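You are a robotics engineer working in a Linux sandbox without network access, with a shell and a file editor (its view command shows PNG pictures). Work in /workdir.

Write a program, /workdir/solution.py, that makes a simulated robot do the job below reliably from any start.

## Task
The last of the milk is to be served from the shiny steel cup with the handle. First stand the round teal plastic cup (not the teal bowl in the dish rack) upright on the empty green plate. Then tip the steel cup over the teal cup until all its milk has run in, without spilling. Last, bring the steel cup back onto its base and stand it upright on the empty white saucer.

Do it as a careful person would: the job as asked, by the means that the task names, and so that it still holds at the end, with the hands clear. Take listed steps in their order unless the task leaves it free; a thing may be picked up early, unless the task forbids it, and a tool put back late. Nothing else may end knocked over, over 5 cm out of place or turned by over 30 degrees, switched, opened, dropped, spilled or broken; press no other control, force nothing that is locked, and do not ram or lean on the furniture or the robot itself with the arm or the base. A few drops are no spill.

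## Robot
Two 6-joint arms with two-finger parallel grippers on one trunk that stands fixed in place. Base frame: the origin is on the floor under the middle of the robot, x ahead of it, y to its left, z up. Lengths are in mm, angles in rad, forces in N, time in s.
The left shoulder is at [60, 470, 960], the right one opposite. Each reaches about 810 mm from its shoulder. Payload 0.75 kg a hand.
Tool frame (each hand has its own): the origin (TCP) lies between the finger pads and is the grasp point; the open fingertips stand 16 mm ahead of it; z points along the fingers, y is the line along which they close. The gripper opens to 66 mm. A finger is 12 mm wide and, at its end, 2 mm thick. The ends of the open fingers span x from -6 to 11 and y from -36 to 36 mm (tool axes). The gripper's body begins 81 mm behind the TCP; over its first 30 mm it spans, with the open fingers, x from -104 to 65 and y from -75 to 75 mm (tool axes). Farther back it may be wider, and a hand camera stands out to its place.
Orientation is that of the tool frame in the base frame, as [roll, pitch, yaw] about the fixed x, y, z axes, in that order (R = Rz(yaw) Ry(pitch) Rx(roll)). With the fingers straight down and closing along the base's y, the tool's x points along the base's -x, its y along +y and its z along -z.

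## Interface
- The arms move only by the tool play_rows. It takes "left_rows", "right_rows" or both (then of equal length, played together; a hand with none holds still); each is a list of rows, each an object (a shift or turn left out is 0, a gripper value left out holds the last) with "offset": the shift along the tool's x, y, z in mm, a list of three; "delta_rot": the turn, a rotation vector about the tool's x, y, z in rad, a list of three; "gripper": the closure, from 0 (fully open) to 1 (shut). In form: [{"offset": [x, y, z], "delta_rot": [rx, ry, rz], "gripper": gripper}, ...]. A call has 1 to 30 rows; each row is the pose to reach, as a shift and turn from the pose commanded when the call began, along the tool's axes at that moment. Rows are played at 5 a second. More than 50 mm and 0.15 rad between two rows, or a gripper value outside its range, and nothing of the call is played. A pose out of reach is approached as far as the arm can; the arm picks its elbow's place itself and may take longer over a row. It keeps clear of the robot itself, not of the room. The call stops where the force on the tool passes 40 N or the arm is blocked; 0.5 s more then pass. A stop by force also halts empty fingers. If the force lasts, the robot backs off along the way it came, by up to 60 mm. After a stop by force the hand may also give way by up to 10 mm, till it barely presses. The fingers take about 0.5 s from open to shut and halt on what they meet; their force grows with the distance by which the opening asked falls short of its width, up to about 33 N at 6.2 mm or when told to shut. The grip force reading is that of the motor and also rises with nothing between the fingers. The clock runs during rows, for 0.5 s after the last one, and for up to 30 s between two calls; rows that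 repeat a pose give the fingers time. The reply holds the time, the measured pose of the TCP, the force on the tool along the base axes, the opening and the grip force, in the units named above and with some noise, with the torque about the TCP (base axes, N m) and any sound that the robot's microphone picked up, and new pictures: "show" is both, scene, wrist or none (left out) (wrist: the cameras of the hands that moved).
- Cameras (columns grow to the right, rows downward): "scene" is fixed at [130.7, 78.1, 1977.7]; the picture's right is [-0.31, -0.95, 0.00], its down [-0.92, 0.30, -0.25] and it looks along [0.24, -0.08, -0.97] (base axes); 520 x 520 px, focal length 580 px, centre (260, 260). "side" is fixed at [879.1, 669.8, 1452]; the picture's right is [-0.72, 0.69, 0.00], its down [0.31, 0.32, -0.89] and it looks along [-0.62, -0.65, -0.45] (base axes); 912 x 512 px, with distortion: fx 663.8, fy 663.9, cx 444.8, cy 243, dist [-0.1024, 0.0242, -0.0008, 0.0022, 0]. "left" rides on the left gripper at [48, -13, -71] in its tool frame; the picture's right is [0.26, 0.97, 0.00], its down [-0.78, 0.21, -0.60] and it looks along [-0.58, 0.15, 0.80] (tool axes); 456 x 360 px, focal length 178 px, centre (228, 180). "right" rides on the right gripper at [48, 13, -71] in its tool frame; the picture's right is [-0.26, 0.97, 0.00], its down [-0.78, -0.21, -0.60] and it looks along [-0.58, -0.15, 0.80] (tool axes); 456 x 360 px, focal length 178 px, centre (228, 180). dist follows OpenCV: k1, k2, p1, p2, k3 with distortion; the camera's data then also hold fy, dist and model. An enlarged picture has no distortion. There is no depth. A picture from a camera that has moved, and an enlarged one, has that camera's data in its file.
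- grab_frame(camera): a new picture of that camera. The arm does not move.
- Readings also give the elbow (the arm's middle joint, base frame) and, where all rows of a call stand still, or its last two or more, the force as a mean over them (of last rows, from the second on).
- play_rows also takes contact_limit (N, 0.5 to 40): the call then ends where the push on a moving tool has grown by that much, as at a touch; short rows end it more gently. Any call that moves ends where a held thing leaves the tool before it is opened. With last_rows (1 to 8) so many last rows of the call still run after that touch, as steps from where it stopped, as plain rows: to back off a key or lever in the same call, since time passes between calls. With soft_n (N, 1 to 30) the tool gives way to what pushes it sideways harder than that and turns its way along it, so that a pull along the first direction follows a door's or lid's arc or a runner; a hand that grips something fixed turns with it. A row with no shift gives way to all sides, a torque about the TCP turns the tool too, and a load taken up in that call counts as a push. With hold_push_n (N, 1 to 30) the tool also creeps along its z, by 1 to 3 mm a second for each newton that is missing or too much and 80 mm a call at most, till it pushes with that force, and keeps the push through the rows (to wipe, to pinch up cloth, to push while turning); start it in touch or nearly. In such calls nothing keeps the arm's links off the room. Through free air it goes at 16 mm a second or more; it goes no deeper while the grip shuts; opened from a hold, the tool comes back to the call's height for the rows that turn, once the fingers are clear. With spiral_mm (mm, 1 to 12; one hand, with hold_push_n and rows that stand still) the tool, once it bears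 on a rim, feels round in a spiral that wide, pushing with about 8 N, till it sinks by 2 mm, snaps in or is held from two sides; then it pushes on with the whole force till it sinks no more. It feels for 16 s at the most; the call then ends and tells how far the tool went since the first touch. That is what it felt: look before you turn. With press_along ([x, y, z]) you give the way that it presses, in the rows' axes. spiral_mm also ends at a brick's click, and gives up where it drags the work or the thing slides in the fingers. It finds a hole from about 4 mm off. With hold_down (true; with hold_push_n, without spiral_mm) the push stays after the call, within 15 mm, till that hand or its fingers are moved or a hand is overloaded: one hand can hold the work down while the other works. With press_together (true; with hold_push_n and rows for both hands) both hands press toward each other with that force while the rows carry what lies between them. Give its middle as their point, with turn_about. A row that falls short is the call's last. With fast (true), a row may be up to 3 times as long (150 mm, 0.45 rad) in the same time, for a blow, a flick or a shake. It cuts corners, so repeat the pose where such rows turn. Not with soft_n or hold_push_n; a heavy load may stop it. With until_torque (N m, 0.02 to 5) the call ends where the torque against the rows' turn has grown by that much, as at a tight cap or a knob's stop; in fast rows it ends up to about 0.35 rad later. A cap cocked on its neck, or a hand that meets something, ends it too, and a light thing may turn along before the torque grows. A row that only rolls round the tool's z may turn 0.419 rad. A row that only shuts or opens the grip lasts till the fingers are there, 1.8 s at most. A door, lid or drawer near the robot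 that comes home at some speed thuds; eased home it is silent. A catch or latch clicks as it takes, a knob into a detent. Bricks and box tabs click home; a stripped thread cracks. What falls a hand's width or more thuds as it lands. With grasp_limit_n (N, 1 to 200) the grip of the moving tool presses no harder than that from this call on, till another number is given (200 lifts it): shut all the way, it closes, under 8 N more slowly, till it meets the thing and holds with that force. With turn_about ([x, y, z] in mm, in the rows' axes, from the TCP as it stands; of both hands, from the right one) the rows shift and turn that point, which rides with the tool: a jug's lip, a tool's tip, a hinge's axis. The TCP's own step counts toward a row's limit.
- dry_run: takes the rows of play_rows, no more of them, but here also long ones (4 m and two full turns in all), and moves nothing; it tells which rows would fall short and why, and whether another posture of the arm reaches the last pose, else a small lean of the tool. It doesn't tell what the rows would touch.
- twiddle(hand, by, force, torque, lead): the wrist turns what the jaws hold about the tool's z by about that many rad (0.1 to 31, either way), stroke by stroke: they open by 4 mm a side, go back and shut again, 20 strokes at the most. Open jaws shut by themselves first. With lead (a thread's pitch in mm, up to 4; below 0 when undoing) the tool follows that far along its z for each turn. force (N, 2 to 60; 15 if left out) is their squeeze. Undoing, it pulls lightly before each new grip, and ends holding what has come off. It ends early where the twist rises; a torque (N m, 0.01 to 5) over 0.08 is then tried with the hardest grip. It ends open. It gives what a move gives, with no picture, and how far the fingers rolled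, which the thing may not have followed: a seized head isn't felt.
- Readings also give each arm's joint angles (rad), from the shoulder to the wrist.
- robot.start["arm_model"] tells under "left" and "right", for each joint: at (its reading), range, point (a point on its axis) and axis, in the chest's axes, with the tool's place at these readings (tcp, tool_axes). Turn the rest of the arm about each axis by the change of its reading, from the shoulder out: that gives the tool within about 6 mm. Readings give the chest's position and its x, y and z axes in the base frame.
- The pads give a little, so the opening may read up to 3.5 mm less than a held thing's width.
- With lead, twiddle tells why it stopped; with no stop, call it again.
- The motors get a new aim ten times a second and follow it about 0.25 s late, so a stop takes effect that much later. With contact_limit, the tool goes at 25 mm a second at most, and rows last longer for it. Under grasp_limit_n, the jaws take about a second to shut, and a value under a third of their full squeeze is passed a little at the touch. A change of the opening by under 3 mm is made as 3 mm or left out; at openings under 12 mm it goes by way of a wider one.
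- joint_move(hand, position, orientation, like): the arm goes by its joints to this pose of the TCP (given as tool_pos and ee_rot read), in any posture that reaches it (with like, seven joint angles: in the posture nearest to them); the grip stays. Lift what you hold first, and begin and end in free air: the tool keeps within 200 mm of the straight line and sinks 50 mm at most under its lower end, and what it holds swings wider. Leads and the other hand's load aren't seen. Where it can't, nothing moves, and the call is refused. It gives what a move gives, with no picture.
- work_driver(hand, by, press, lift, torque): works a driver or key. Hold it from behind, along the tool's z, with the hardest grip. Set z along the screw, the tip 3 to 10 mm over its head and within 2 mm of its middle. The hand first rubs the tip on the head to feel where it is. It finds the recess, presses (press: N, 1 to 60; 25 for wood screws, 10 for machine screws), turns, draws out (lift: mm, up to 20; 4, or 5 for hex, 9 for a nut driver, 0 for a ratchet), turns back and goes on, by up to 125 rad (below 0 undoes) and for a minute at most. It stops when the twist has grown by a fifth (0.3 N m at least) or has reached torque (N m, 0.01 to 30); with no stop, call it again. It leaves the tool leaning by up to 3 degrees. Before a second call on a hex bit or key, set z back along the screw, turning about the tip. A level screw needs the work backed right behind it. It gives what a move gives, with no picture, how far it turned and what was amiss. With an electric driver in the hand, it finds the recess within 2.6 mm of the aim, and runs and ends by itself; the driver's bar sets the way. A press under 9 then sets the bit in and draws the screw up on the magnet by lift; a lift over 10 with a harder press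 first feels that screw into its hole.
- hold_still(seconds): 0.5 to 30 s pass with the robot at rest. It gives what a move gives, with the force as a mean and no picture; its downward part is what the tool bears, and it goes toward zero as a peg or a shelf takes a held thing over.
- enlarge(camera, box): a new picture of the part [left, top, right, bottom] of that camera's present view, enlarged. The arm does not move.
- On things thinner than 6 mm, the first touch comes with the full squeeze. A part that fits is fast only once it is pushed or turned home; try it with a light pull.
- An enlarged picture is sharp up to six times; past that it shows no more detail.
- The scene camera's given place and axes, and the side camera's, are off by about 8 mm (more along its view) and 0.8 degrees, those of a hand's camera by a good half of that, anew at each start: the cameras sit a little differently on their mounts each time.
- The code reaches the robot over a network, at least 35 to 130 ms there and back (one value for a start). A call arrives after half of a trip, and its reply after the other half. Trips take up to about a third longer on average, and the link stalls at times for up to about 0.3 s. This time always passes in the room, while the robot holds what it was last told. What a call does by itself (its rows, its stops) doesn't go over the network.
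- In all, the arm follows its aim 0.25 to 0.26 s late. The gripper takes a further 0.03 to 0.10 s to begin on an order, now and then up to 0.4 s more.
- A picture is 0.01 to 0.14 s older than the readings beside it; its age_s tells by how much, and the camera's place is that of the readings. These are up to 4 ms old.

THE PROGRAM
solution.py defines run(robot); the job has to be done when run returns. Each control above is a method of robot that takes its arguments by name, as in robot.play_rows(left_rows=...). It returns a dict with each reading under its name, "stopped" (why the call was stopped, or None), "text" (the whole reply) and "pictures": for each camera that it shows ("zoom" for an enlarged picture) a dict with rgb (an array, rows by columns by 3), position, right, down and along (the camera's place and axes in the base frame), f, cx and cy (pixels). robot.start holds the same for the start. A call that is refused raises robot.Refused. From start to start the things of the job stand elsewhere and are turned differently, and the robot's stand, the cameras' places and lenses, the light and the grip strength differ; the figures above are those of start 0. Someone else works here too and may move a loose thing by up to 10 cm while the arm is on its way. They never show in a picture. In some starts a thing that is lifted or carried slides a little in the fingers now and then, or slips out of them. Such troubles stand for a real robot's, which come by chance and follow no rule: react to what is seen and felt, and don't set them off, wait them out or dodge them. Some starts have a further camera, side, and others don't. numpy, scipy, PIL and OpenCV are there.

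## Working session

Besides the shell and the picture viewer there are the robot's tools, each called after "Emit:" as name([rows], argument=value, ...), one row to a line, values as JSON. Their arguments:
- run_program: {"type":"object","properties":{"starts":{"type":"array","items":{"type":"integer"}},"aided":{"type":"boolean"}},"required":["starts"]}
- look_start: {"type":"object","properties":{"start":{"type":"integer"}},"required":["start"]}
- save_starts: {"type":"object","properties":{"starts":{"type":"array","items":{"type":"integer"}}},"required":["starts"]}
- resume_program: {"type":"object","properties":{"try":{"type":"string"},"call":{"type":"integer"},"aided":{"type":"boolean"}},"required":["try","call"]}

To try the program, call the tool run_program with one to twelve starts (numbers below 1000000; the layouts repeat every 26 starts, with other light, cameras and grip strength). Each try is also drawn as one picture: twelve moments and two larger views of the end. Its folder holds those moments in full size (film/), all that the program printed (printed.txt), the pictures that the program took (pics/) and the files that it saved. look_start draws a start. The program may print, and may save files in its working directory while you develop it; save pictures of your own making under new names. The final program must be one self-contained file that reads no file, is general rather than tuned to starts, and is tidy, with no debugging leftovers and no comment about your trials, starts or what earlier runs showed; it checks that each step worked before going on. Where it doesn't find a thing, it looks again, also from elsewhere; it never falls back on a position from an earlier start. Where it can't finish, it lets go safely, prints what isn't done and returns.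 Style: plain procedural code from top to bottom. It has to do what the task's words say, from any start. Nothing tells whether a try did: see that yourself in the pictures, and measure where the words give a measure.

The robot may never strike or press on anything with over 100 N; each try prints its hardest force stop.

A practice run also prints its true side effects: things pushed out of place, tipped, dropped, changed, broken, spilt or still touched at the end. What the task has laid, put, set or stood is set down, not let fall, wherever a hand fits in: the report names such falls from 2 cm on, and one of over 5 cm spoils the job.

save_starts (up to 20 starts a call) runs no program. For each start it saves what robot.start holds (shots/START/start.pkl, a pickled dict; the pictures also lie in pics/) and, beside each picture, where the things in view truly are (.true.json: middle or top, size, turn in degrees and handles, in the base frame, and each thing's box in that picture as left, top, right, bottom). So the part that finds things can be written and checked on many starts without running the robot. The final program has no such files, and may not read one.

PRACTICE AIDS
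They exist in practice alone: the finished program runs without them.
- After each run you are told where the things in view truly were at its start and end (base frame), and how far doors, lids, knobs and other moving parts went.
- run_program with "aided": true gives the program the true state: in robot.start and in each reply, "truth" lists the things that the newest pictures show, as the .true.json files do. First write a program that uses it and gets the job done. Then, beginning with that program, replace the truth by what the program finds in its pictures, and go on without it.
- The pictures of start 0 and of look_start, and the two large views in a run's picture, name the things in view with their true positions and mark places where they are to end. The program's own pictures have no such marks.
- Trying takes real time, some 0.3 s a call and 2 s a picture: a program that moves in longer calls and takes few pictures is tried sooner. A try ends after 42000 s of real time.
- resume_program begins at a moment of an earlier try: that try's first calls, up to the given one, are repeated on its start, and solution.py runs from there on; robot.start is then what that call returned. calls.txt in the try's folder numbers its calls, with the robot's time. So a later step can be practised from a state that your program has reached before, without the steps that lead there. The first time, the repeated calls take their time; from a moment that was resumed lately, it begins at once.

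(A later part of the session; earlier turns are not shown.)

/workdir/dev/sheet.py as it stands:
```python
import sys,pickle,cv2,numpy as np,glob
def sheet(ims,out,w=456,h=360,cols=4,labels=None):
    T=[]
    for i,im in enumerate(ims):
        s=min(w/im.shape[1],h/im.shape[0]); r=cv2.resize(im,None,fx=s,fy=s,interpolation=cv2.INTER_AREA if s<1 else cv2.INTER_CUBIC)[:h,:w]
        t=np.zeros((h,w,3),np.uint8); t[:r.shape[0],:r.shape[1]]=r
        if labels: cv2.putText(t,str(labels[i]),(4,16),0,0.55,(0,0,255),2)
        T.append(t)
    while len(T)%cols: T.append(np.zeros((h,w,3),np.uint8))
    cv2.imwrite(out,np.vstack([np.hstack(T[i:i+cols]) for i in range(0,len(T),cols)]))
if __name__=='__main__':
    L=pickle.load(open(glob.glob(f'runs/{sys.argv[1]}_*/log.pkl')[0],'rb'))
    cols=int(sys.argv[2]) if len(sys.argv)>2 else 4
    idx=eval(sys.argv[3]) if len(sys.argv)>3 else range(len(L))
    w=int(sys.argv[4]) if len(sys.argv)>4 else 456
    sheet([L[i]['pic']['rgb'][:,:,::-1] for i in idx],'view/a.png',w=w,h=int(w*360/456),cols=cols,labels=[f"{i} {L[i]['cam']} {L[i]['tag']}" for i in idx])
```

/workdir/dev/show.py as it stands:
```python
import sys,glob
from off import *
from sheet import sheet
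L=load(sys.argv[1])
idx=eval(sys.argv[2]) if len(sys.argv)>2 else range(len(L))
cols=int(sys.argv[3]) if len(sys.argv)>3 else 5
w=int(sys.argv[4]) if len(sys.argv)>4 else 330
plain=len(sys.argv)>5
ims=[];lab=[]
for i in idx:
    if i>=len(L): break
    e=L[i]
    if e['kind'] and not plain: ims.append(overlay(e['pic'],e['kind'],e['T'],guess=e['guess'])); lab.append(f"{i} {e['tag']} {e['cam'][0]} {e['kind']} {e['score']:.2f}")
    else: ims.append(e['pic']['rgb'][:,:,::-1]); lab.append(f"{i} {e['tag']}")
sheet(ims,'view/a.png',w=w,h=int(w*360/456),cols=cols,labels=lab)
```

```bash
cd /workdir; python3 dev/show.py runs/028_start8 "[4,27,28,48,52,53,54,64]" 4 420; cp view/a.png view/b.png;  python3 dev/show.py runs/028_start8 "[4,27,28,48,52,53,54,64]" 4 420 plain; grep -v "^\[.*\]      " runs/028_start8/out.txt | cut -c1-220 | sed -n 120,200p | grep -v "find scene"
```

```text
[ 186.8 c128] overlook 
[ 191.8 c130]   #69 closer_look right pot 0.68 [ 622.9 -131.   890. ] yaw 40 lean [-1.1 -1.4] moved [  6.    2.2 -10. ] true [ 613.4 -131.6] foot 900.0 yaw 36 tilt 0
[ 195.2 c132]   #70 closer_look right pot 0.00 [ 624.4 -138.7  893.2] yaw 40 lean [-0.5 -0.7] moved [ 1.6 -7.7  3.2] true [ 613.4 -131.6] foot 900.0 yaw 36 tilt 0
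[ 195.2 c132] PRINT Trying again, because the steel cup is not where it was
[ 195.2 c132] clear_hands 
[ 201.4 c136] overlook 
[ 206.2 c139]   #74 search right pot 0.69 [ 620.3 -129.3  890.6] yaw 39 lean [ 0.8 -0.4] moved [-11.4  -4.5  12.6] true [ 613.4 -131.6] foot 900.0 yaw 36 tilt 0
[ 211.4 c140] take right pot side=0 q=[ 38.1  39.5  59.6 -44.6  47.   43.5]
[ 211.4 c140] overlook 
[ 216.6 c142]   #75 closer_look right pot 0.62 [ 622.9 -132.1  890.7] yaw 40 lean [-1.3 -0.4] moved [ 2.6 -2.9 -9.3] true [ 613.4 -131.6] foot 900.0 yaw 36 tilt 0
[ 219.7 c144]   #76 closer_look right pot 0.00 [ 627.7 -137.8  892.3] yaw 39 lean [-1.3 -2.3] moved [ 4.8 -5.7  1.6] true [ 613.4 -131.6] foot 900.0 yaw 36 tilt 0
[ 219.7 c144] PRINT Trying again, because the steel cup is not where it was
[ 219.7 c144] clear_hands 
[ 225.4 c151]   #81 search scene pot 0.38 [724.9  11.8 916.1] yaw 33 lean [-0.3 -0.4] moved [-5.7 -9.1 16.1] true [ 613.4 -131.6] foot 900.0 yaw 36 tilt 0
[ 225.4 c152]   #82 search scene pot 0.45 [ 603.3 -123.2  882.9] yaw 99 lean [-0.3  0.6] moved [  5.8  -0.6 -17.1] true [ 613.4 -131.6] foot 900.0 yaw 36 tilt 0
[ 225.4 c152] take right pot side=0 q=[ 35.9  35.1  62.8 -26.1  46.7  18.4]
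[ 225.4 c152] overlook 
[ 235.1 c154]   #83 closer_look right pot 0.66 [ 616.1 -132.2  893.7] yaw 39 lean [-1.1  1.3] moved [20.5 -4.8 -6.3] true [ 613.4 -131.6] foot 900.0 yaw 36 tilt 0
[ 235.1 c154] PRINT Trying again, because the steel cup does not stand as it did
[ 235.1 c154] clear_hands 
[ 241.1 c159] take right pot side=0 q=[ 36.   35.   62.9 -26.3  46.8  18.7]
[ 241.1 c159] overlook 
[ 248.5 c161]   #88 closer_look right pot 0.67 [ 616.2 -130.9  893.8] yaw 39 lean [-1.   0.2] moved [20.8 -3.2 -6.2] true [ 613.4 -131.6] foot 900.0 yaw 36 tilt 0
[ 248.5 c161] PRINT Trying again, because the steel cup does not stand as it did
[ 248.5 c161] clear_hands 
[ 254.3 c166] take right pot side=0 q=[ 36.   35.   62.9 -26.4  46.8  18.9]
[ 254.3 c166] overlook 
[ 261.7 c168]   #93 closer_look right pot 0.65 [ 616.3 -132.   893.8] yaw 39 lean [-0.9  1.1] moved [20.9 -4.2 -6.2] true [ 613.4 -131.6] foot 900.0 yaw 36 tilt 0
[ 261.7 c168] PRINT Trying again, because the steel cup does not stand as it did
[ 261.7 c168] clear_hands 
[ 267.5 c173] take right pot side=0 q=[ 36.   35.   62.9 -26.3  46.8  18.8]
[ 267.5 c173] overlook 
[ 275.2 c175]   #98 closer_look right pot 0.68 [ 617.8 -130.7  889.7] yaw 39 lean [-0.9  1.9] moved [ 22.3  -3.  -10.3] true [ 613.4 -131.6] foot 900.0 yaw 36 tilt 0
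[ 275.2 c175] PRINT Trying again, because the steel cup does not stand as it did
[ 275.2 c175] clear_hands 
[ 281.1 c180] take right pot side=0 q=[ 36.   35.   62.9 -26.3  46.8  18.7]
[ 281.1 c180] overlook 
[ 288.5 c182]   #103 closer_look right pot 0.67 [ 616.6 -131.8  894.7] yaw 39 lean [-0.9  0. ] moved [21.1 -4.1 -5.3] true [ 613.4 -131.6] foot 900.0 yaw 36 tilt 0
[ 288.5 c182] PRINT Trying again, because the steel cup does not stand as it did
[ 288.5 c182] clear_hands 
[ 294.5 c183] PRINT Not done: the milk is not poured; the steel cup does not stand on the saucer
[ 294.5 c183] end; pictures 110Traceback (most recent call last):
  File "/workdir/dev/show.py", line 4, in <module>
    L=load(sys.argv[1])
  File "/workdir/dev/off.py", line 55, in load
    L=pickle.load(open(sorted(glob.glob(f'runs/{d}' if glob.glob(f'runs/{d}') else f'runs/{d}*'))[0]+'/log.pkl','rb'))
                       ~~~~~~~~~~~~~~~~~~~~~~~~~~~~~~~~~~~~~~~~~~~~~~~~~~~~~~~~~~~~~~~~~~~~~~~~~~^^^
IndexError: list index out of range
Traceback (most recent call last):
  File "/workdir/dev/show.py", line 4, in <module>
    L=load(sys.argv[1])
  File "/workdir/dev/off.py", line 55, in load
    L=pickle.load(open(sorted(glob.glob(f'runs/{d}' if glob.glob(f'runs/{d}') else f'runs/{d}*'))[0]+'/log.pkl','rb'))
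                       ~~~~~~~~~~~~~~~~~~~~~~~~~~~~~~~~~~~~~~~~~~~~~~~~~~~~~~~~~~~~~~~~~~~~~~~~~~^^^
IndexError: list index out of range
```

View /workdir/view/b.png

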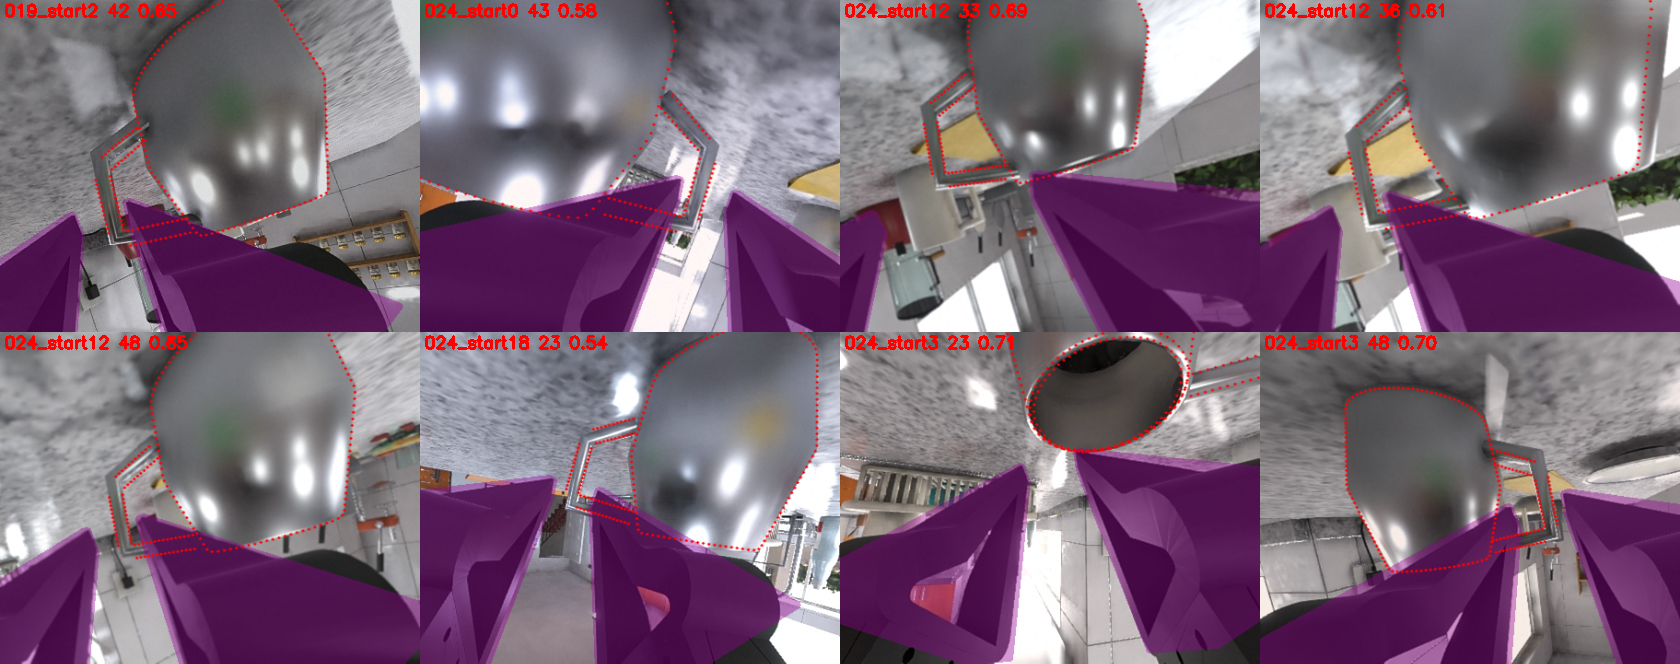

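View /workdir/view/a.png

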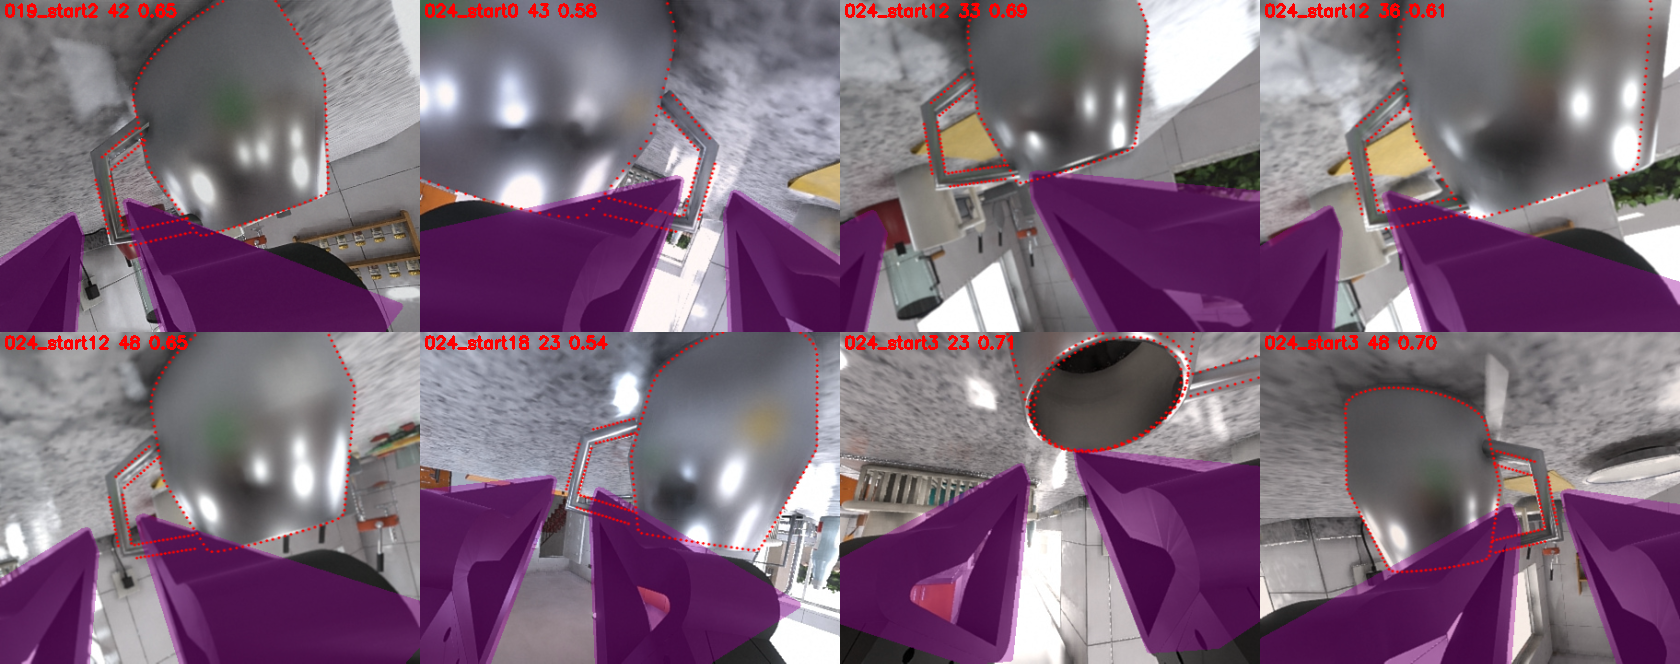

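```bash
cd /workdir; python3 dev/show.py 028_start8 "[4,27,28,48,52,53,54,76]" 4 420; cp view/a.png view/b.png;  python3 dev/show.py 028_start8 "[4,27,28,48,52,53,54,76]" 4 420 plain
```

```text
(no output)
```

View /workdir/view/b.png

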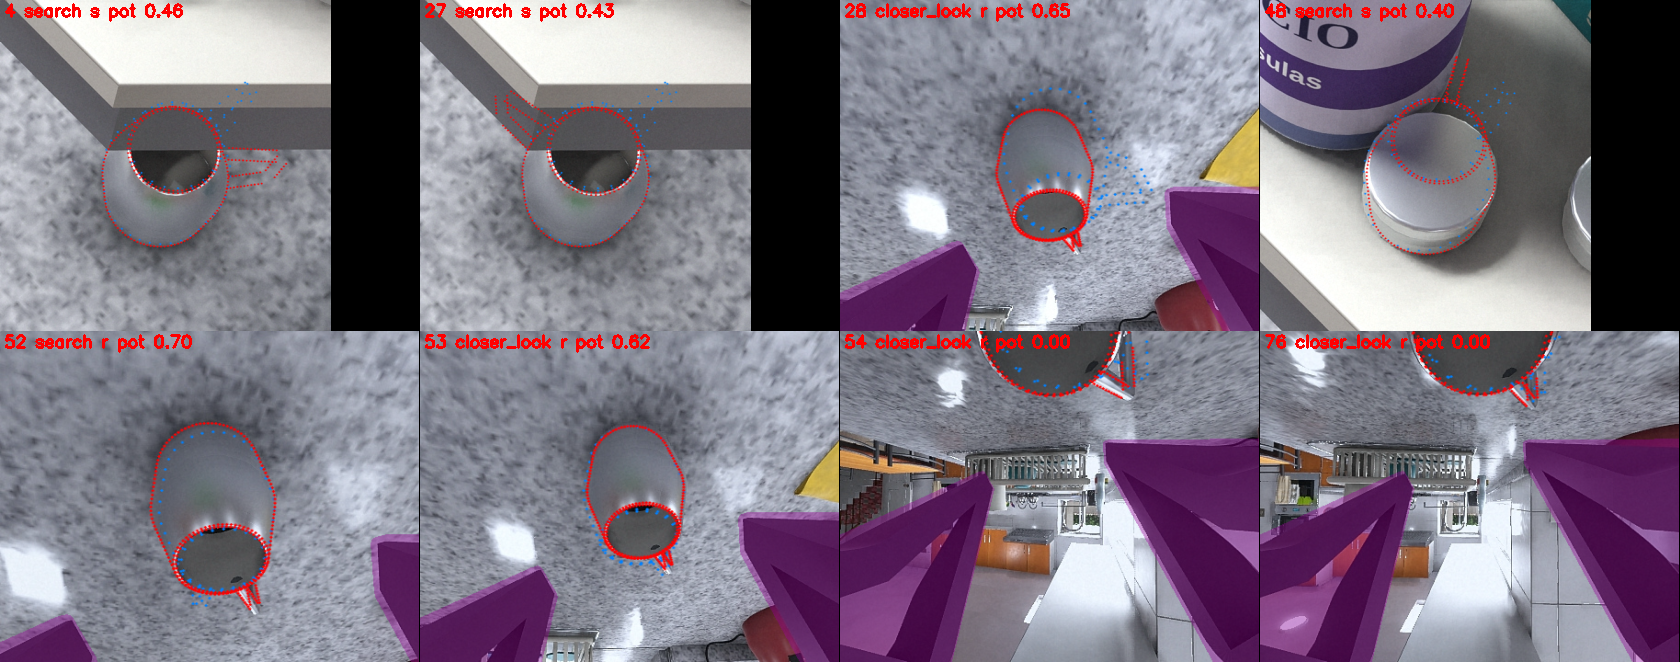

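```bash
cd /workdir; grep -v "^\[.*\]      " runs/028_start12/out.txt | cut -c1-200 | grep -v "find scene \(plate\|cup\)" | sed -n 30,175p
```

```text
[  46.0 c38]   -> place [352.4 -85.8 894.8] held [353.5 -86.2 917.6] yaw 12 lean [-0.5  1.3]
[  46.0 c38] put_down [352.4 -85.8 904.8] yaw 12 lean [0. 0.]
[  50.6 c43]   #14 peek letgo true [355. -80.] foot 907.0 yaw -145 tilt 3 | held [355.8 -82.9 906.8] yaw 12 lean [ 0.8 -0.8]
[  50.6 c43] let_go [355.8 -82.9 906.8] yaw 12 lean [ 0.8 -0.8]
[  56.5 c47]   #15 peek put  | held 
[  56.5 c48]   #16 stand_on left cup 0.93 [364.2 -86.6 904.2] yaw 14 lean [-1.  -4.9] moved [2.3 3.2 1.6] true [355. -79.] foot 909.0 yaw -145 tilt 0
[  56.5 c48] clear_hands 
[  68.3 c53]   #18 find scene saucer 0.94 [299.3 146.4 912.1] yaw -0 lean [0.1 0.2] moved [-1.6 -1.2 12.1] true [307. 143.] foot 900.0 yaw -10 tilt 0
[  68.3 c55]   #20 find scene pot 0.64 [501.1 118.7 884.6] yaw -14 lean [ 0.3 -0.1] moved [  8.8   2.6 -15.4] true [495.9 108.6] foot 900.0 yaw -18 tilt 0
[  68.3 c55] take left pot side=0 q=[-31.4  29.2  69.1 -32.1  70.5  47. ]
[  68.3 c55] overlook 
[  74.5 c57]   #21 closer_look left pot 0.61 [510.3 100.6 897.5] yaw -22 lean [ 0.7 -2.2] moved [ 17.7 -15.3  -2.5] true [495.9 108.6] foot 900.0 yaw -18 tilt 0
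[  78.2 c59]   #22 closer_look left pot 0.73 [503.1 100.5 895.8] yaw -19 lean [ 0.2 -2.7] moved [-7.2 -0.2 -1.7] true [495.9 108.6] foot 900.0 yaw -18 tilt 0
[  82.5 c63]   #23 closer_look left pot 0.75 [501.4 102.6 898.5] yaw -19 lean [ 0.3 -3.2] moved [-1.8  2.2  2.7] true [495.9 108.6] foot 900.0 yaw -18 tilt 0
[  83.8 c65]   #24 closer_look left pot 0.75 [501.7 102.9 898.4] yaw -19 lean [ 0.3 -3.5] moved [ 0.3  0.2 -0.1] true [495.9 108.6] foot 900.0 yaw -18 tilt 0
[  88.1 c69]   #25 peek taken true [499.6 102.3] foot 900.0 yaw -31 tilt 1 | held [496.7 102.4 896.6] yaw -19 lean [ 0. -0.]
[  88.1 c70]   -> opening 6.7 level -3.4 grasp off [-1.1 -0.5 -1.2]
[  88.1 c70] slide [492.6 115.9 900. ] yaw 82 lean [0. 0.]
[  98.2 c73]   #27 peek slid true [496.1 124. ] foot 899.0 yaw 71 tilt 3 | held [491.9 110.9 902.8] yaw 81 lean [-1.1 -0.6]
[  98.2 c73]   -> [491.9 110.9 902.8] yaw 81 lean [-1.1 -0.6] opening 6.7
[  98.2 c73] put_down [491.9 110.9 902.8] yaw 81 lean [0. 0.]
[ 101.3 c78]   #28 peek letgo true [496.8 122.1] foot 898.0 yaw 70 tilt 5 | held [494.4 109.6 902.7] yaw 81 lean [-0.1 -1. ]
[ 101.3 c78] let_go [494.4 109.6 902.7] yaw 81 lean [-0.1 -1. ]
[ 106.5 c82]   #29 peek put  | held 
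[ 106.5 c82] clear_hands 
[ 110.7 c85]   #31 find scene saucer 0.94 [299.3 146.4 912.2] yaw -0 lean [0.1 0.2] moved [-1.6 -1.2 12.2] true [307. 143.] foot 900.0 yaw -10 tilt 0
[ 110.7 c87]   #33 find scene pot 0.69 [492.3 132.9 902.8] yaw 68 lean [ 0.3 -0.2] moved [-2.1 23.3  2.8] true [494.  124.4] foot 900.0 yaw 67 tilt 0
[ 110.7 c87] take left pot side=1 q=[ -38.7   14.2  112.4   97.    22.5 -119.8]
[ 110.7 c87] overlook 
[ 116.2 c89]   #34 closer_look left pot 0.58 [507.4 114.6 896.6] yaw 62 lean [ 0.9 -1.6] moved [ 16.  -18.   -3.4] true [494.  124.4] foot 900.0 yaw 67 tilt 0
[ 121.1 c91]   #35 closer_look left pot 0.00 [479.2 113.4 899.5] yaw 63 lean [ 2.2 -0.8] moved [-28.2  -1.2   2.9] true [494.  124.4] foot 900.0 yaw 67 tilt 0
[ 121.1 c91] PRINT Trying again, because the steel cup is not where it was
[ 121.1 c91] clear_hands 
[ 125.4 c94]   #37 find scene saucer 0.94 [299.3 146.4 912.2] yaw -0 lean [0.1 0.2] moved [-1.6 -1.2 12.2] true [307. 143.] foot 900.0 yaw -10 tilt 0
[ 125.4 c96]   #39 find scene pot 0.71 [492.4 132.9 902.5] yaw 68 lean [ 0.2 -0.2] moved [1.  0.3 2.5] true [494.  124.4] foot 900.0 yaw 67 tilt 0
[ 125.4 c96] take left pot side=1 q=[ -38.6   14.2  112.4   97.2   22.2 -119.8]
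[ 125.4 c96] overlook 
[ 130.7 c98]   #40 closer_look left pot 0.61 [507.4 116.  897.4] yaw 63 lean [ 1.2 -2. ] moved [ 16.  -16.5  -2.6] true [494.  124.4] foot 900.0 yaw 67 tilt 0
[ 135.4 c100]   #41 closer_look left pot 0.00 [480.2 113.9 899.4] yaw 63 lean [ 2.2 -0.3] moved [-27.1  -2.1   2. ] true [494.  124.4] foot 900.0 yaw 67 tilt 0
[ 135.4 c100] PRINT Trying again, because the steel cup is not where it was
[ 135.4 c100] clear_hands 
[ 139.8 c103]   #43 find scene saucer 0.94 [299.3 146.4 912.1] yaw -0 lean [0.1 0.2] moved [-1.6 -1.2 12.1] true [307. 143.] foot 900.0 yaw -10 tilt 0
[ 139.8 c104] overlook 
[ 144.2 c107]   #45 search left pot 0.62 [508.4 118.  903.9] yaw 64 lean [ 0.  -3.9] moved [-19.2  15.   25.9] true [494.  124.4] foot 900.0 yaw 67 tilt 0
[ 149.1 c108] take left pot side=1 q=[ -36.8   17.7  106.9   97.    16.9 -115.8]
[ 149.1 c108] overlook 
[ 152.9 c110]   #46 closer_look left pot 0.70 [507.4 116.7 895.5] yaw 64 lean [ 0.9 -1.7] moved [-0.9 -1.3 -4.5] true [494.  124.4] foot 900.0 yaw 67 tilt 0
[ 157.8 c112]   #47 closer_look left pot 0.00 [479.3 113.9 898.3] yaw 63 lean [ 2.6 -1.2] moved [-28.2  -2.8   2.8] true [494.  124.4] foot 900.0 yaw 67 tilt 0
[ 157.8 c112] PRINT Trying again, because the steel cup is not where it was
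[ 157.8 c112] clear_hands 
[ 162.3 c115]   #49 find scene saucer 0.94 [299.3 146.4 912.1] yaw -0 lean [0.1 0.2] moved [-1.6 -1.2 12.1] true [307. 143.] foot 900.0 yaw -10 tilt 0
[ 162.3 c117]   #51 find scene pot 0.70 [498.5 135.2 885.1] yaw 69 lean [0.6 0.4] moved [ -9.9  17.2 -14.9] true [494.  124.4] foot 900.0 yaw 67 tilt 0
[ 162.3 c117] take left pot side=1 q=[ -39.    14.1  112.6   96.6   22.9 -119.8]
[ 162.3 c117] overlook 
[ 168.1 c119]   #52 closer_look left pot 0.62 [507.5 114.8 897.3] yaw 64 lean [ 0.7 -1.8] moved [ 17.3 -17.4  -2.7] true [494.  124.4] foot 900.0 yaw 67 tilt 0
[ 173.1 c121]   #53 closer_look left pot 0.00 [480.2 113.8 899.9] yaw 63 lean [ 2.4 -1.6] moved [-27.3  -1.    2.7] true [494.  124.4] foot 900.0 yaw 67 tilt 0
[ 173.1 c121] PRINT Trying again, because the steel cup is not where it was
[ 173.1 c121] clear_hands 
[ 177.7 c124]   #55 find scene saucer 0.94 [299.3 146.4 912.2] yaw -0 lean [0.1 0.2] moved [-1.6 -1.2 12.2] true [307. 143.] foot 900.0 yaw -10 tilt 0
[ 177.7 c126]   #57 find scene pot 0.71 [492.3 132.8 902.9] yaw 68 lean [ 0.3 -0.2] moved [2.1 0.7 2.9] true [494.  124.4] foot 900.0 yaw 67 tilt 0
[ 177.7 c126] take left pot side=1 q=[ -38.6   14.2  112.4   97.2   22.3 -119.8]
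[ 177.7 c126] overlook 
[ 183.4 c128]   #58 closer_look left pot 0.60 [507.8 117.1 897.4] yaw 64 lean [ 0.7 -1.7] moved [ 16.4 -15.4  -2.6] true [494.  124.4] foot 900.0 yaw 67 tilt 0
[ 188.2 c130]   #59 closer_look left pot 0.00 [479.5 112.2 899. ] yaw 64 lean [ 2.2 -0.5] moved [-28.4  -4.9   1.6] true [494.  124.4] foot 900.0 yaw 67 tilt 0
[ 188.2 c130] PRINT Trying again, because the steel cup is not where it was
[ 188.2 c130] clear_hands 
[ 192.5 c133]   #61 find scene saucer 0.94 [299.3 146.4 912.2] yaw -0 lean [0.1 0.2] moved [-1.6 -1.2 12.2] true [307. 143.] foot 900.0 yaw -10 tilt 0
[ 192.5 c134] overlook 
[ 197.0 c137]   #63 search left pot 0.60 [509.1 117.6 903.7] yaw 66 lean [-0.4 -4. ] moved [2.9 2.3 3.7] true [494.  124.4] foot 900.0 yaw 67 tilt 0
[ 201.7 c138] take left pot side=1 q=[ -37.7   17.7  106.8   94.3   19.6 -114.8]
[ 201.7 c138] overlook 
[ 205.5 c140]   #64 closer_look left pot 0.71 [507.4 116.7 895.9] yaw 64 lean [ 0.8 -1.6] moved [-1.7 -0.9 -4.1] true [494.  124.4] foot 900.0 yaw 67 tilt 0
[ 210.5 c142]   #65 closer_look left pot 0.76 [486.7 110.2 899.1] yaw 64 lean [ 1.7 -0.7] moved [-20.7  -6.5   3.3] true [494.  124.4] foot 900.0 yaw 67 tilt 0
[ 214.4 c146]   #66 closer_look left pot 0.70 [484.5 108.9 899.1] yaw 65 lean [1.7 3.9] moved [-2.2 -1.3 -0.1] true [494.  124.4] foot 900.0 yaw 67 tilt 0
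[ 219.0 c150]   #67 peek taken true [501.7 126.6] foot 899.0 yaw 59 tilt 1 | held [488.3 107.1 898.8] yaw 65 lean [-0. -0.]
[ 219.0 c151]   -> opening 9.4 level -1.2 grasp off [-3.  -0.1 -0.7]
[ 219.0 c151] pour 
[ 219.0 c151] carry [370.4 -59.4 997.8] yaw 51 lean [0. 0.]
[ 228.5 c156]   #69 peek carried true [387.5 -45.9] foot 995.0 yaw 46 tilt 1 | held [370.9 -59.4 999. ] yaw 50 lean [ 0.1 -0.2]
[ 228.5 c156]   -> [370.9 -59.4 999. ] yaw 50 lean [ 0.1 -0.2] opening 9.4
[ 228.5 c156] post_watch 
[ 234.4 c157]   -> right [ 392.6 -210.2 1137.3] q=[ 21.1  10.6  69.5  38.4  99.5 -85.1]
[ 234.4 c157] guide 
[ 234.4 c158]   #70 guide right pot 0.67 [383.7 -40.8 995.2] yaw 49 lean [-1.7  1.2] moved [11.8 18.7 -5. ] true [388.5 -45.9] foot 995.0 yaw 46 tilt 1
[ 234.4 c159]   #71 guide right cup 0.85 [350.5 -88.5 918.7] yaw 89 lean [-2.1  2.5] moved [ -5.3 -11.3   8.7] true [355. -79.] foot 909.0 yaw -145 tilt 0
[ 234.4 c159]   -> place [341.1 -98.6 916.2] held [371.3 -57.6 997.7] yaw 49 lean [ 0.5 -1.3]
[ 234.4 c159] tip to (42, 24)
[ 240.3 c160] guide 
[ 240.3 c161]   #72 guide right pot 0.71 [ 417.6  -54.2 1017.6] yaw 30 lean [ 18.6 -33.5] moved [-1.3 -4.2  2.4] true [409. -64.] foot 989.0 yaw 24 tilt 41
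[ 240.3 c162]   #73 still_there right cup 0.84 [350.9 -87.8 919.5] yaw 89 lean [-1.9  2.2] moved [0.5 0.7 0.8] true [355. -79.] foot 909.0 yaw -145 tilt 0
[ 240.3 c162]   -> place [342.7 -93.3 913. ] held [ 405.5  -64.9 1017. ] yaw 30 lean [ 20.6 -36.1]
[ 243.1 c164] tip to (56, 12)
[ 245.7 c165] guide 
[ 245.7 c166]   #74 guide right pot 0.83 [ 428.8  -47.2 1018.3] yaw 25 lean [ 21.6 -48.7] moved [1.2 1.4 1.7] true [410. -60.] foot 983.0 yaw 20 tilt 55
[ 245.7 c167]   #75 still_there right cup 0.80 [350.2 -86.1 916.7] yaw 89 lean [-2.2  2. ] moved [-0.3  2.4 -2.1] true [355. -79.] foot 909.0 yaw -145 tilt 0
[ 245.7 c167]   -> place [342.3 -92.1 910.7] held [ 416.1  -55.7 1015.7] yaw 25 lean [ 23.5 -51.3]
[ 247.7 c168] tip to (66, 8)
[ 249.8 c169] guide 
[ 249.8 c170]   #76 guide right pot 0.77 [ 430.   -50.4 1007.2] yaw 20 lean [ 24.8 -58.1] moved [0.1 1.  0.7] true [406. -65.] foot 968.0 yaw 17 tilt 64
[ 249.8 c171]   #77 still_there right cup 0.80 [350.5 -87.8 919.4] yaw 89 lean [-2.   2.6] moved [-0.   0.7  0.7] true [355. -79.] foot 909.0 yaw -145 tilt 0
[ 249.8 c171]   -> place [341.3 -87.7 910.1] held [ 416.8  -53.7 1003.8] yaw 20 lean [ 26.5 -60.9]
[ 251.4 c172] tip to (86, 7)
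[ 254.5 c173] guide 
[ 254.5 c174]   #78 guide right pot 0.55 [ 429.8  -53.9 1014.5] yaw 25 lean [ 31.6 -77.3] moved [-1.5 -0.6  3.1] true [396. -69.] foot 971.0 yaw 32 tilt 84
[ 254.5 c175]   #79 still_there right cup 0.00 [350.7 -88.3 920. ] yaw 89 lean [-2.1  2.3] moved [0.2 0.1 1.2] true [355. -79.] foot 909.0 yaw -145 tilt 0
[ 254.5 c176] tip to (np.float64(86.06812137150497), 30)
[ 256.9 c177] tip to (0, 38)
[ 261.9 c178] PRINT Trying again, because the teal cup is not where it was
[ 261.9 c178] clear_hands 
[ 268.6 c180] carry [509.1 117.6 930.8] yaw 90 lean [0. 0.]
[ 276.3 c184]   #80 peek carried true [525.9 138. ] foot 928.0 yaw 93 tilt 1 | held [507.9 117.3 929.8] yaw 90 lean [-0.2  0.2]
[ 276.3 c184]   -> [507.9 117.3 929.8] yaw 90 lean [-0.2  0.2] opening 9.4
[ 276.3 c184] put_down [509.1 117.6 898.8] yaw 90 lean [0. 0.]
[ 285.1 c196]   #81 peek letgo true [527.3 138. ] foot 898.0 yaw 91 tilt 2 | held [513.6 116.7 899.6] yaw 90 lean [-0.5 -1.1]
[ 285.1 c196] let_go [513.6 116.7 899.6] yaw 90 lean [-0.5 -1.1]
[ 290.0 c200]   #82 peek put  | held 
[ 293.9 c203]   #84 find scene saucer 0.94 [299.3 146.4 912.2] yaw -0 lean [0.1 0.2] moved [-1.6 -1.2 12.2] true [307. 143.] foot 900.0 yaw -10 tilt 0
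[ 293.9 c204] overlook 
[ 298.6 c207]   #86 search left pot 0.53 [544.6 127.7 904.8] yaw 85 lean [-0.3 -4.3] moved [-25.    3.1  26.8] true [528.7 136. ] foot 900.0 yaw 89 tilt 0
[ 303.4 c208] take left pot side=1 q=[ -39.2   20.3  102.6   83.9   30.4 -111.6]
[ 303.4 c208] overlook 
[ 307.5 c210]   #87 closer_look left pot 0.65 [542.9 128.9 895.8] yaw 86 lean [ 0.8 -1.7] moved [-1.7  1.1 -4.2] true [528.7 136. ] foot 900.0 yaw 89 tilt 0
[ 312.2 c212]   #88 closer_look left pot 0.73 [523.3 121.4 900. ] yaw 85 lean [ 1.5 -1.3] moved [-19.7  -7.4   4.2] true [528.7 136. ] foot 900.0 yaw 89 tilt 0
[ 316.2 c216]   #89 closer_look left pot 0.66 [519.8 119.1 900.1] yaw 86 lean [0.8 0.8] moved [-3.4 -2.3  0.1] true [528.7 136. ] foot 900.0 yaw 89 tilt 0
[ 317.4 c218]   #90 closer_look left pot 0.73 [520.7 118.5 901.4] yaw 86 lean [0.4 0.7] moved [ 0.8 -0.7  1.3] true [528.7 136. ] foot 900.0 yaw 89 tilt 0
[ 322.0 c222]   #91 peek taken true [532.2 136.2] foot 900.0 yaw 81 tilt 0 | held [521.3 118.1 901.8] yaw 86 lean [0. 0.]
[ 322.0 c223]   -> opening 9.4 level 1.8 grasp off [-1.  -0.4  1.2]
[ 322.0 c223] pour 
[ 322.0 c223] carry [ 365.6  -54.9 1000.8] yaw 59 lean [0. 0.]
[ 330.8 c228]   #93 peek carried true [379.2 -41.4] foot 996.0 yaw 53 tilt 1 | held [ 365.   -56.1 1001.6] yaw 58 lean [-0.1  0. ]
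[ 330.8 c228]   -> [ 365.   -56.1 1001.6] yaw 58 lean [-0.1  0. ] opening 9.4
[ 330.8 c228] post_watch 
[ 336.8 c229]   -> right [ 389.5 -206.9 1137.4] q=[ 21.6  10.5  69.8  38.7  99.4 -84.6]
[ 336.8 c229] guide 
[ 336.8 c230]   #94 guide right pot 0.76 [374.4 -38.6 996.6] yaw 59 lean [-2.3  2.1] moved [ 8.7 18.2 -3.5] true [379.2 -42.4] foot 996.0 yaw 53 tilt 1
[ 336.8 c231]   #95 guide right cup 0.65 [348.5 -77.2 910. ] yaw 33 lean [ 0.1 -0.4] moved [-5.2 -2.6  0. ] true [355. -79.] foot 909.0 yaw -145 tilt 0
[ 336.8 c231]   -> place [336.7 -94.6 918.2] held [ 363.5  -59.  1006. ] yaw 59 lean [-2.4  2.4]
[ 336.8 c231] tip to (42, 24)
[ 343.1 c232] guide 
[ 343.1 c233]   #96 guide right pot 0.72 [ 409.4  -32.4 1014. ] yaw 36 lean [ 25.7 -34.2] moved [3.1 2.3 4.1] true [400. -47.] foot 982.0 yaw 28 tilt 44
[ 343.1 c234]   #97 still_there right cup 0.65 [348.1 -77.9 911. ] yaw 33 lean [0.1 0.2] moved [-0.4 -0.7  1. ] true [355. -79.] foot 909.0 yaw -145 tilt 0
[ 343.1 c234]   -> place [332.9 -93.8 913.5] held [ 394.5  -49.7 1017.5] yaw 36 lean [ 25.6 -33.8]
[ 346.6 c237] tip to (56, 12)
[ 349.2 c238] guide 
[ 349.2 c239]   #98 guide right pot 0.84 [ 418.7  -35.2 1016. ] yaw 28 lean [ 28.5 -49.4] moved [1.9 0.1 2.3] true [400. -53.] foot 979.0 yaw 24 tilt 57
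[ 349.2 c240]   #99 still_there right cup 0.63 [348.3 -77.8 910.8] yaw 33 lean [ 0.2 -0.1] moved [-0.2 -0.5  0.8] true [355. -79.] foot 909.0 yaw -145 tilt 0
```

```bash
cd /workdir; grep -v "^\[.*\]      " runs/028_start12/out.txt | cut -c1-200 | grep -v "find scene \(plate\|cup\)" | sed -n 176,235p; python3 dev/show.py 028_start12 "[35,47,65,77,79,78,95,107,108,109,110,111,112,113,114,115]" 4 420
```

```text
[ 349.2 c240]   -> place [330.1 -89.1 911.5] held [ 401.   -46.8 1016.9] yaw 28 lean [ 28.3 -49. ]
[ 351.1 c241] tip to (66, 8)
[ 353.1 c242] guide 
[ 353.1 c243]   #100 guide right pot 0.77 [ 421.1  -38.9 1004.9] yaw 27 lean [ 31.3 -57.7] moved [ 0.3 -0.2  2.6] true [396. -57.] foot 966.0 yaw 27 tilt 66
[ 353.1 c244]   #101 still_there right cup 0.62 [350.5 -80.9 914.5] yaw 33 lean [-0.  -0.6] moved [ 2.  -3.7  4.5] true [355. -79.] foot 909.0 yaw -145 tilt 0
[ 353.1 c244]   -> place [328.4 -88.  909.7] held [ 401.5  -48.3 1003.3] yaw 27 lean [ 31.2 -57.4]
[ 354.7 c245] tip to (86, 7)
[ 357.7 c246] guide 
[ 357.7 c247]   #102 guide right pot 0.52 [ 416.8  -42.  1012.2] yaw 27 lean [ 41.8 -76.4] moved [-2.2 -2.6  5.2] true [384. -62.] foot 969.0 yaw 41 tilt 87
[ 357.7 c248]   #103 still_there right cup 0.58 [350.5 -81.4 914.7] yaw 33 lean [ 0.2 -0.3] moved [ 2.  -4.1  4.7] true [355. -79.] foot 909.0 yaw -145 tilt 0
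[ 357.7 c248]   -> place [330.6 -84.9 907.1] held [ 399.2  -46.8 1007. ] yaw 27 lean [ 41.6 -76.1]
[ 357.7 c248] tip to (102, 7)
[ 361.1 c249] guide 
[ 361.1 c250]   #104 guide right pot 0.58 [ 408.2  -39.  1017.8] yaw 34 lean [ 54.7 -84. ] moved [-0.9  0.3  0.5] true [374. -65.] foot 960.0 yaw -158 tilt 102
[ 361.1 c251]   #105 still_there right cup 0.55 [350.5 -81.9 915.1] yaw 33 lean [ 0.1 -0.3] moved [ 2.  -4.7  5.1] true [355. -79.] foot 909.0 yaw -145 tilt 0
[ 361.1 c251]   -> place [329.5 -88.2 906.5] held [ 389.4  -46.7 1011.7] yaw 33 lean [ 54.4 -83.7]
[ 361.1 c251] tip to (126, 8)
[ 365.3 c252] guide 
[ 365.3 c253]   #106 guide right pot 0.66 [ 382.9  -50.6 1043.9] yaw 39 lean [ 81.6 -93.1] moved [ 0.1 -3.4  0.6] true [352. -82.] foot 961.0 yaw -139 tilt 127
[ 365.3 c254]   #107 still_there right cup 0.55 [350.2 -79.9 914.2] yaw 33 lean [ 0.1 -0.3] moved [ 1.7 -2.6  4.1] true [355. -79.] foot 909.0 yaw -145 tilt 0
[ 365.3 c254]   -> place [327.8 -87.7 904.9] held [ 362.   -57.  1035.9] yaw 38 lean [ 81.2 -93. ]
[ 371.3 c256] tip to (np.float64(126.43126556001022), 30)
[ 372.7 c257] tip to (0, 38)
[ 380.2 c259] stand_on saucer
[ 386.0 c260] carry [300.9 147.6 953.8] yaw 79 lean [0. 0.]
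[ 391.8 c264]   #108 peek carried true [324.7 166. ] foot 936.0 yaw 86 tilt 7 | held [300.6 147.9 951.9] yaw 79 lean [0.2 0. ]
[ 391.8 c264]   -> [300.6 147.9 951.9] yaw 79 lean [0.2 0. ] opening 9.4
[ 391.8 c264] post_watch 
[ 396.2 c265]   -> right [ 336.8   14.  1097.3] q=[ 48.8  30.4  46.5  33.7  86.1 -62. ]
[ 396.2 c265] guide 
[ 396.2 c266]   #109 guide right pot 0.78 [321.1 170.9 939.3] yaw 78 lean [3.9 0.5] moved [ 20.1  23.8 -11.4] true [325.7 165. ] foot 937.0 yaw 86 tilt 7
[ 396.2 c267]   #110 guide right saucer 0.71 [302.1 136.5 899.4] yaw -0 lean [-1.2  2. ] moved [  1.2 -11.1  -0.6] true [307. 143.] foot 900.0 yaw -10 tilt 0
[ 396.2 c267]   -> place [283.3 120.1 904.3] held [301.  152.3 946.4] yaw 78 lean [ 5.1 -1.6]
[ 401.1 c269] guide 
[ 401.1 c270]   #111 guide right pot 0.70 [305.5 135.4 923.8] yaw 79 lean [-0.3  0.5] moved [ 2.9 -1.1 -0.4] true [309.1 137. ] foot 923.0 yaw 87 tilt 2
[ 401.1 c271]   #112 still_there right saucer 0.89 [301.8 136.8 899.7] yaw -0 lean [-1.2  2. ] moved [-0.3  0.4  0.3] true [307. 143.] foot 900.0 yaw -10 tilt 0
[ 401.1 c271]   -> place [281.7 122.5 902.8] held [284.4 120.4 927.6] yaw 79 lean [ 0.9 -1.5]
[ 401.1 c271] put_down [281.7 122.5 912.8] yaw 79 lean [0. 0.]
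[ 407.3 c278]   #113 peek letgo true [309.4 140.1] foot 908.0 yaw 85 tilt 2 | held [286.4 121.  910.6] yaw 80 lean [-1.4 -1. ]
[ 407.3 c278] let_go [286.4 121.  910.6] yaw 80 lean [-1.4 -1. ]
[ 412.4 c282]   #114 peek put  | held 
[ 412.4 c283]   #115 stand_on right pot 0.74 [303.3 135.7 907.1] yaw 78 lean [-1.8  1.8] moved [ 0.9 -1.  -2.3] true [308.7 138. ] foot 909.0 yaw 89 tilt 0
[ 412.4 c283] clear_hands 
[ 423.1 c287]   #117 find scene saucer 0.00 [299.5 146.6 911.9] yaw -0 lean [0.6 0. ] moved [-1.4 -1.  11.9] true [307. 143.] foot 900.0 yaw -10 tilt 0
[ 423.1 c289]   #118 search scene saucer 0.17 [739.5 446.8 886.9] yaw 0 lean [0.3 1.7] moved [-10.5  14.9 -13.1] true [307. 143.] foot 900.0 yaw -10 tilt 0
[ 423.1 c290]   #119 search scene saucer 0.15 [298.8 298.3 894.1] yaw 0 lean [ 1.  -0.9] moved [ -3.5 -11.4  -5.9] true [307. 143.] foot 900.0 yaw -10 tilt 0
[ 423.1 c291]   #120 search scene saucer 0.17 [754.9 335.6 915. ] yaw -0 lean [-1.2 -0.8] moved [ -9.8 -12.   15. ] true [307. 143.] foot 900.0 yaw -10 tilt 0
[ 423.1 c292]   #121 search scene saucer 0.10 [307.4 407.4 898.5] yaw 0 lean [0.2 0. ] moved [  8.3 -15.4  -1.5] true [307. 143.] foot 900.0 yaw -10 tilt 0
[ 423.1 c292] overlook 
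[ 429.8 c295]   #122 search left saucer 0.17 [493.5 -57.2 930.6] yaw 0 lean [2.6 1.6] moved [29.1  5.2  8.6] true [307. 143.] foot 900.0 yaw -10 tilt 0
[ 429.8 c296]   #123 search left saucer 0.18 [498.2  75.4 893.3] yaw 0 lean [0.1 0.2] moved [ 9.8 -4.9 -6.7] true [307. 143.] foot 900.0 yaw -10 tilt 0
[ 429.8 c297]   #124 search left saucer 0.18 [373.3  98.8 936.6] yaw -0 lean [-2.9 -0.2] moved [ 1.7 14.4 14.6] true [307. 143.] foot 900.0 yaw -10 tilt 0
[ 429.8 c298]   #125 search left saucer 0.19 [322.7 -28.1 870.5] yaw -0 lean [-0.2  1. ] moved [ 5.4 -3.1 -7.5] true [307. 143.] foot 900.0 yaw -10 tilt 0
[ 435.8 c299] overlook 
[ 439.6 c302]   #126 search left saucer 0.19 [701.9 128.6 920. ] yaw -1 lean [ 3.3 -2.7] moved [-0.5 -3.8 -2. ] true [307. 143.] foot 900.0 yaw -10 tilt 0
[ 439.6 c303]   #127 search left saucer 0.15 [769.5  89.  882.1] yaw 0 lean [-0.2  0.3] moved [ 10.8 -13.6   4.1] true [307. 143.] foot 900.0 yaw -10 tilt 0
[ 444.8 c304] overlook 
[ 448.6 c307]   #128 search right saucer 0.18 [ 782.2 -269.5  873. ] yaw -0 lean [-1.2 -0.1] moved [11.3 13.9 -5. ] true [307. 143.] foot 900.0 yaw -10 tilt 0
[ 448.6 c308]   #129 search right saucer 0.16 [ 735.3 -300.8  921.1] yaw 0 lean [-1.1 -2.2] moved [ 0.9 -3.  -0.9] true [307. 143.] foot 900.0 yaw -10 tilt 0
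[ 448.6 c309]   #130 search right saucer 0.16 [ 666.8 -275.9  896.2] yaw 1 lean [-0.7 -0.2] moved [ 0.8 -3.9 -3.8] true [307. 143.] foot 900.0 yaw -10 tilt 0
```

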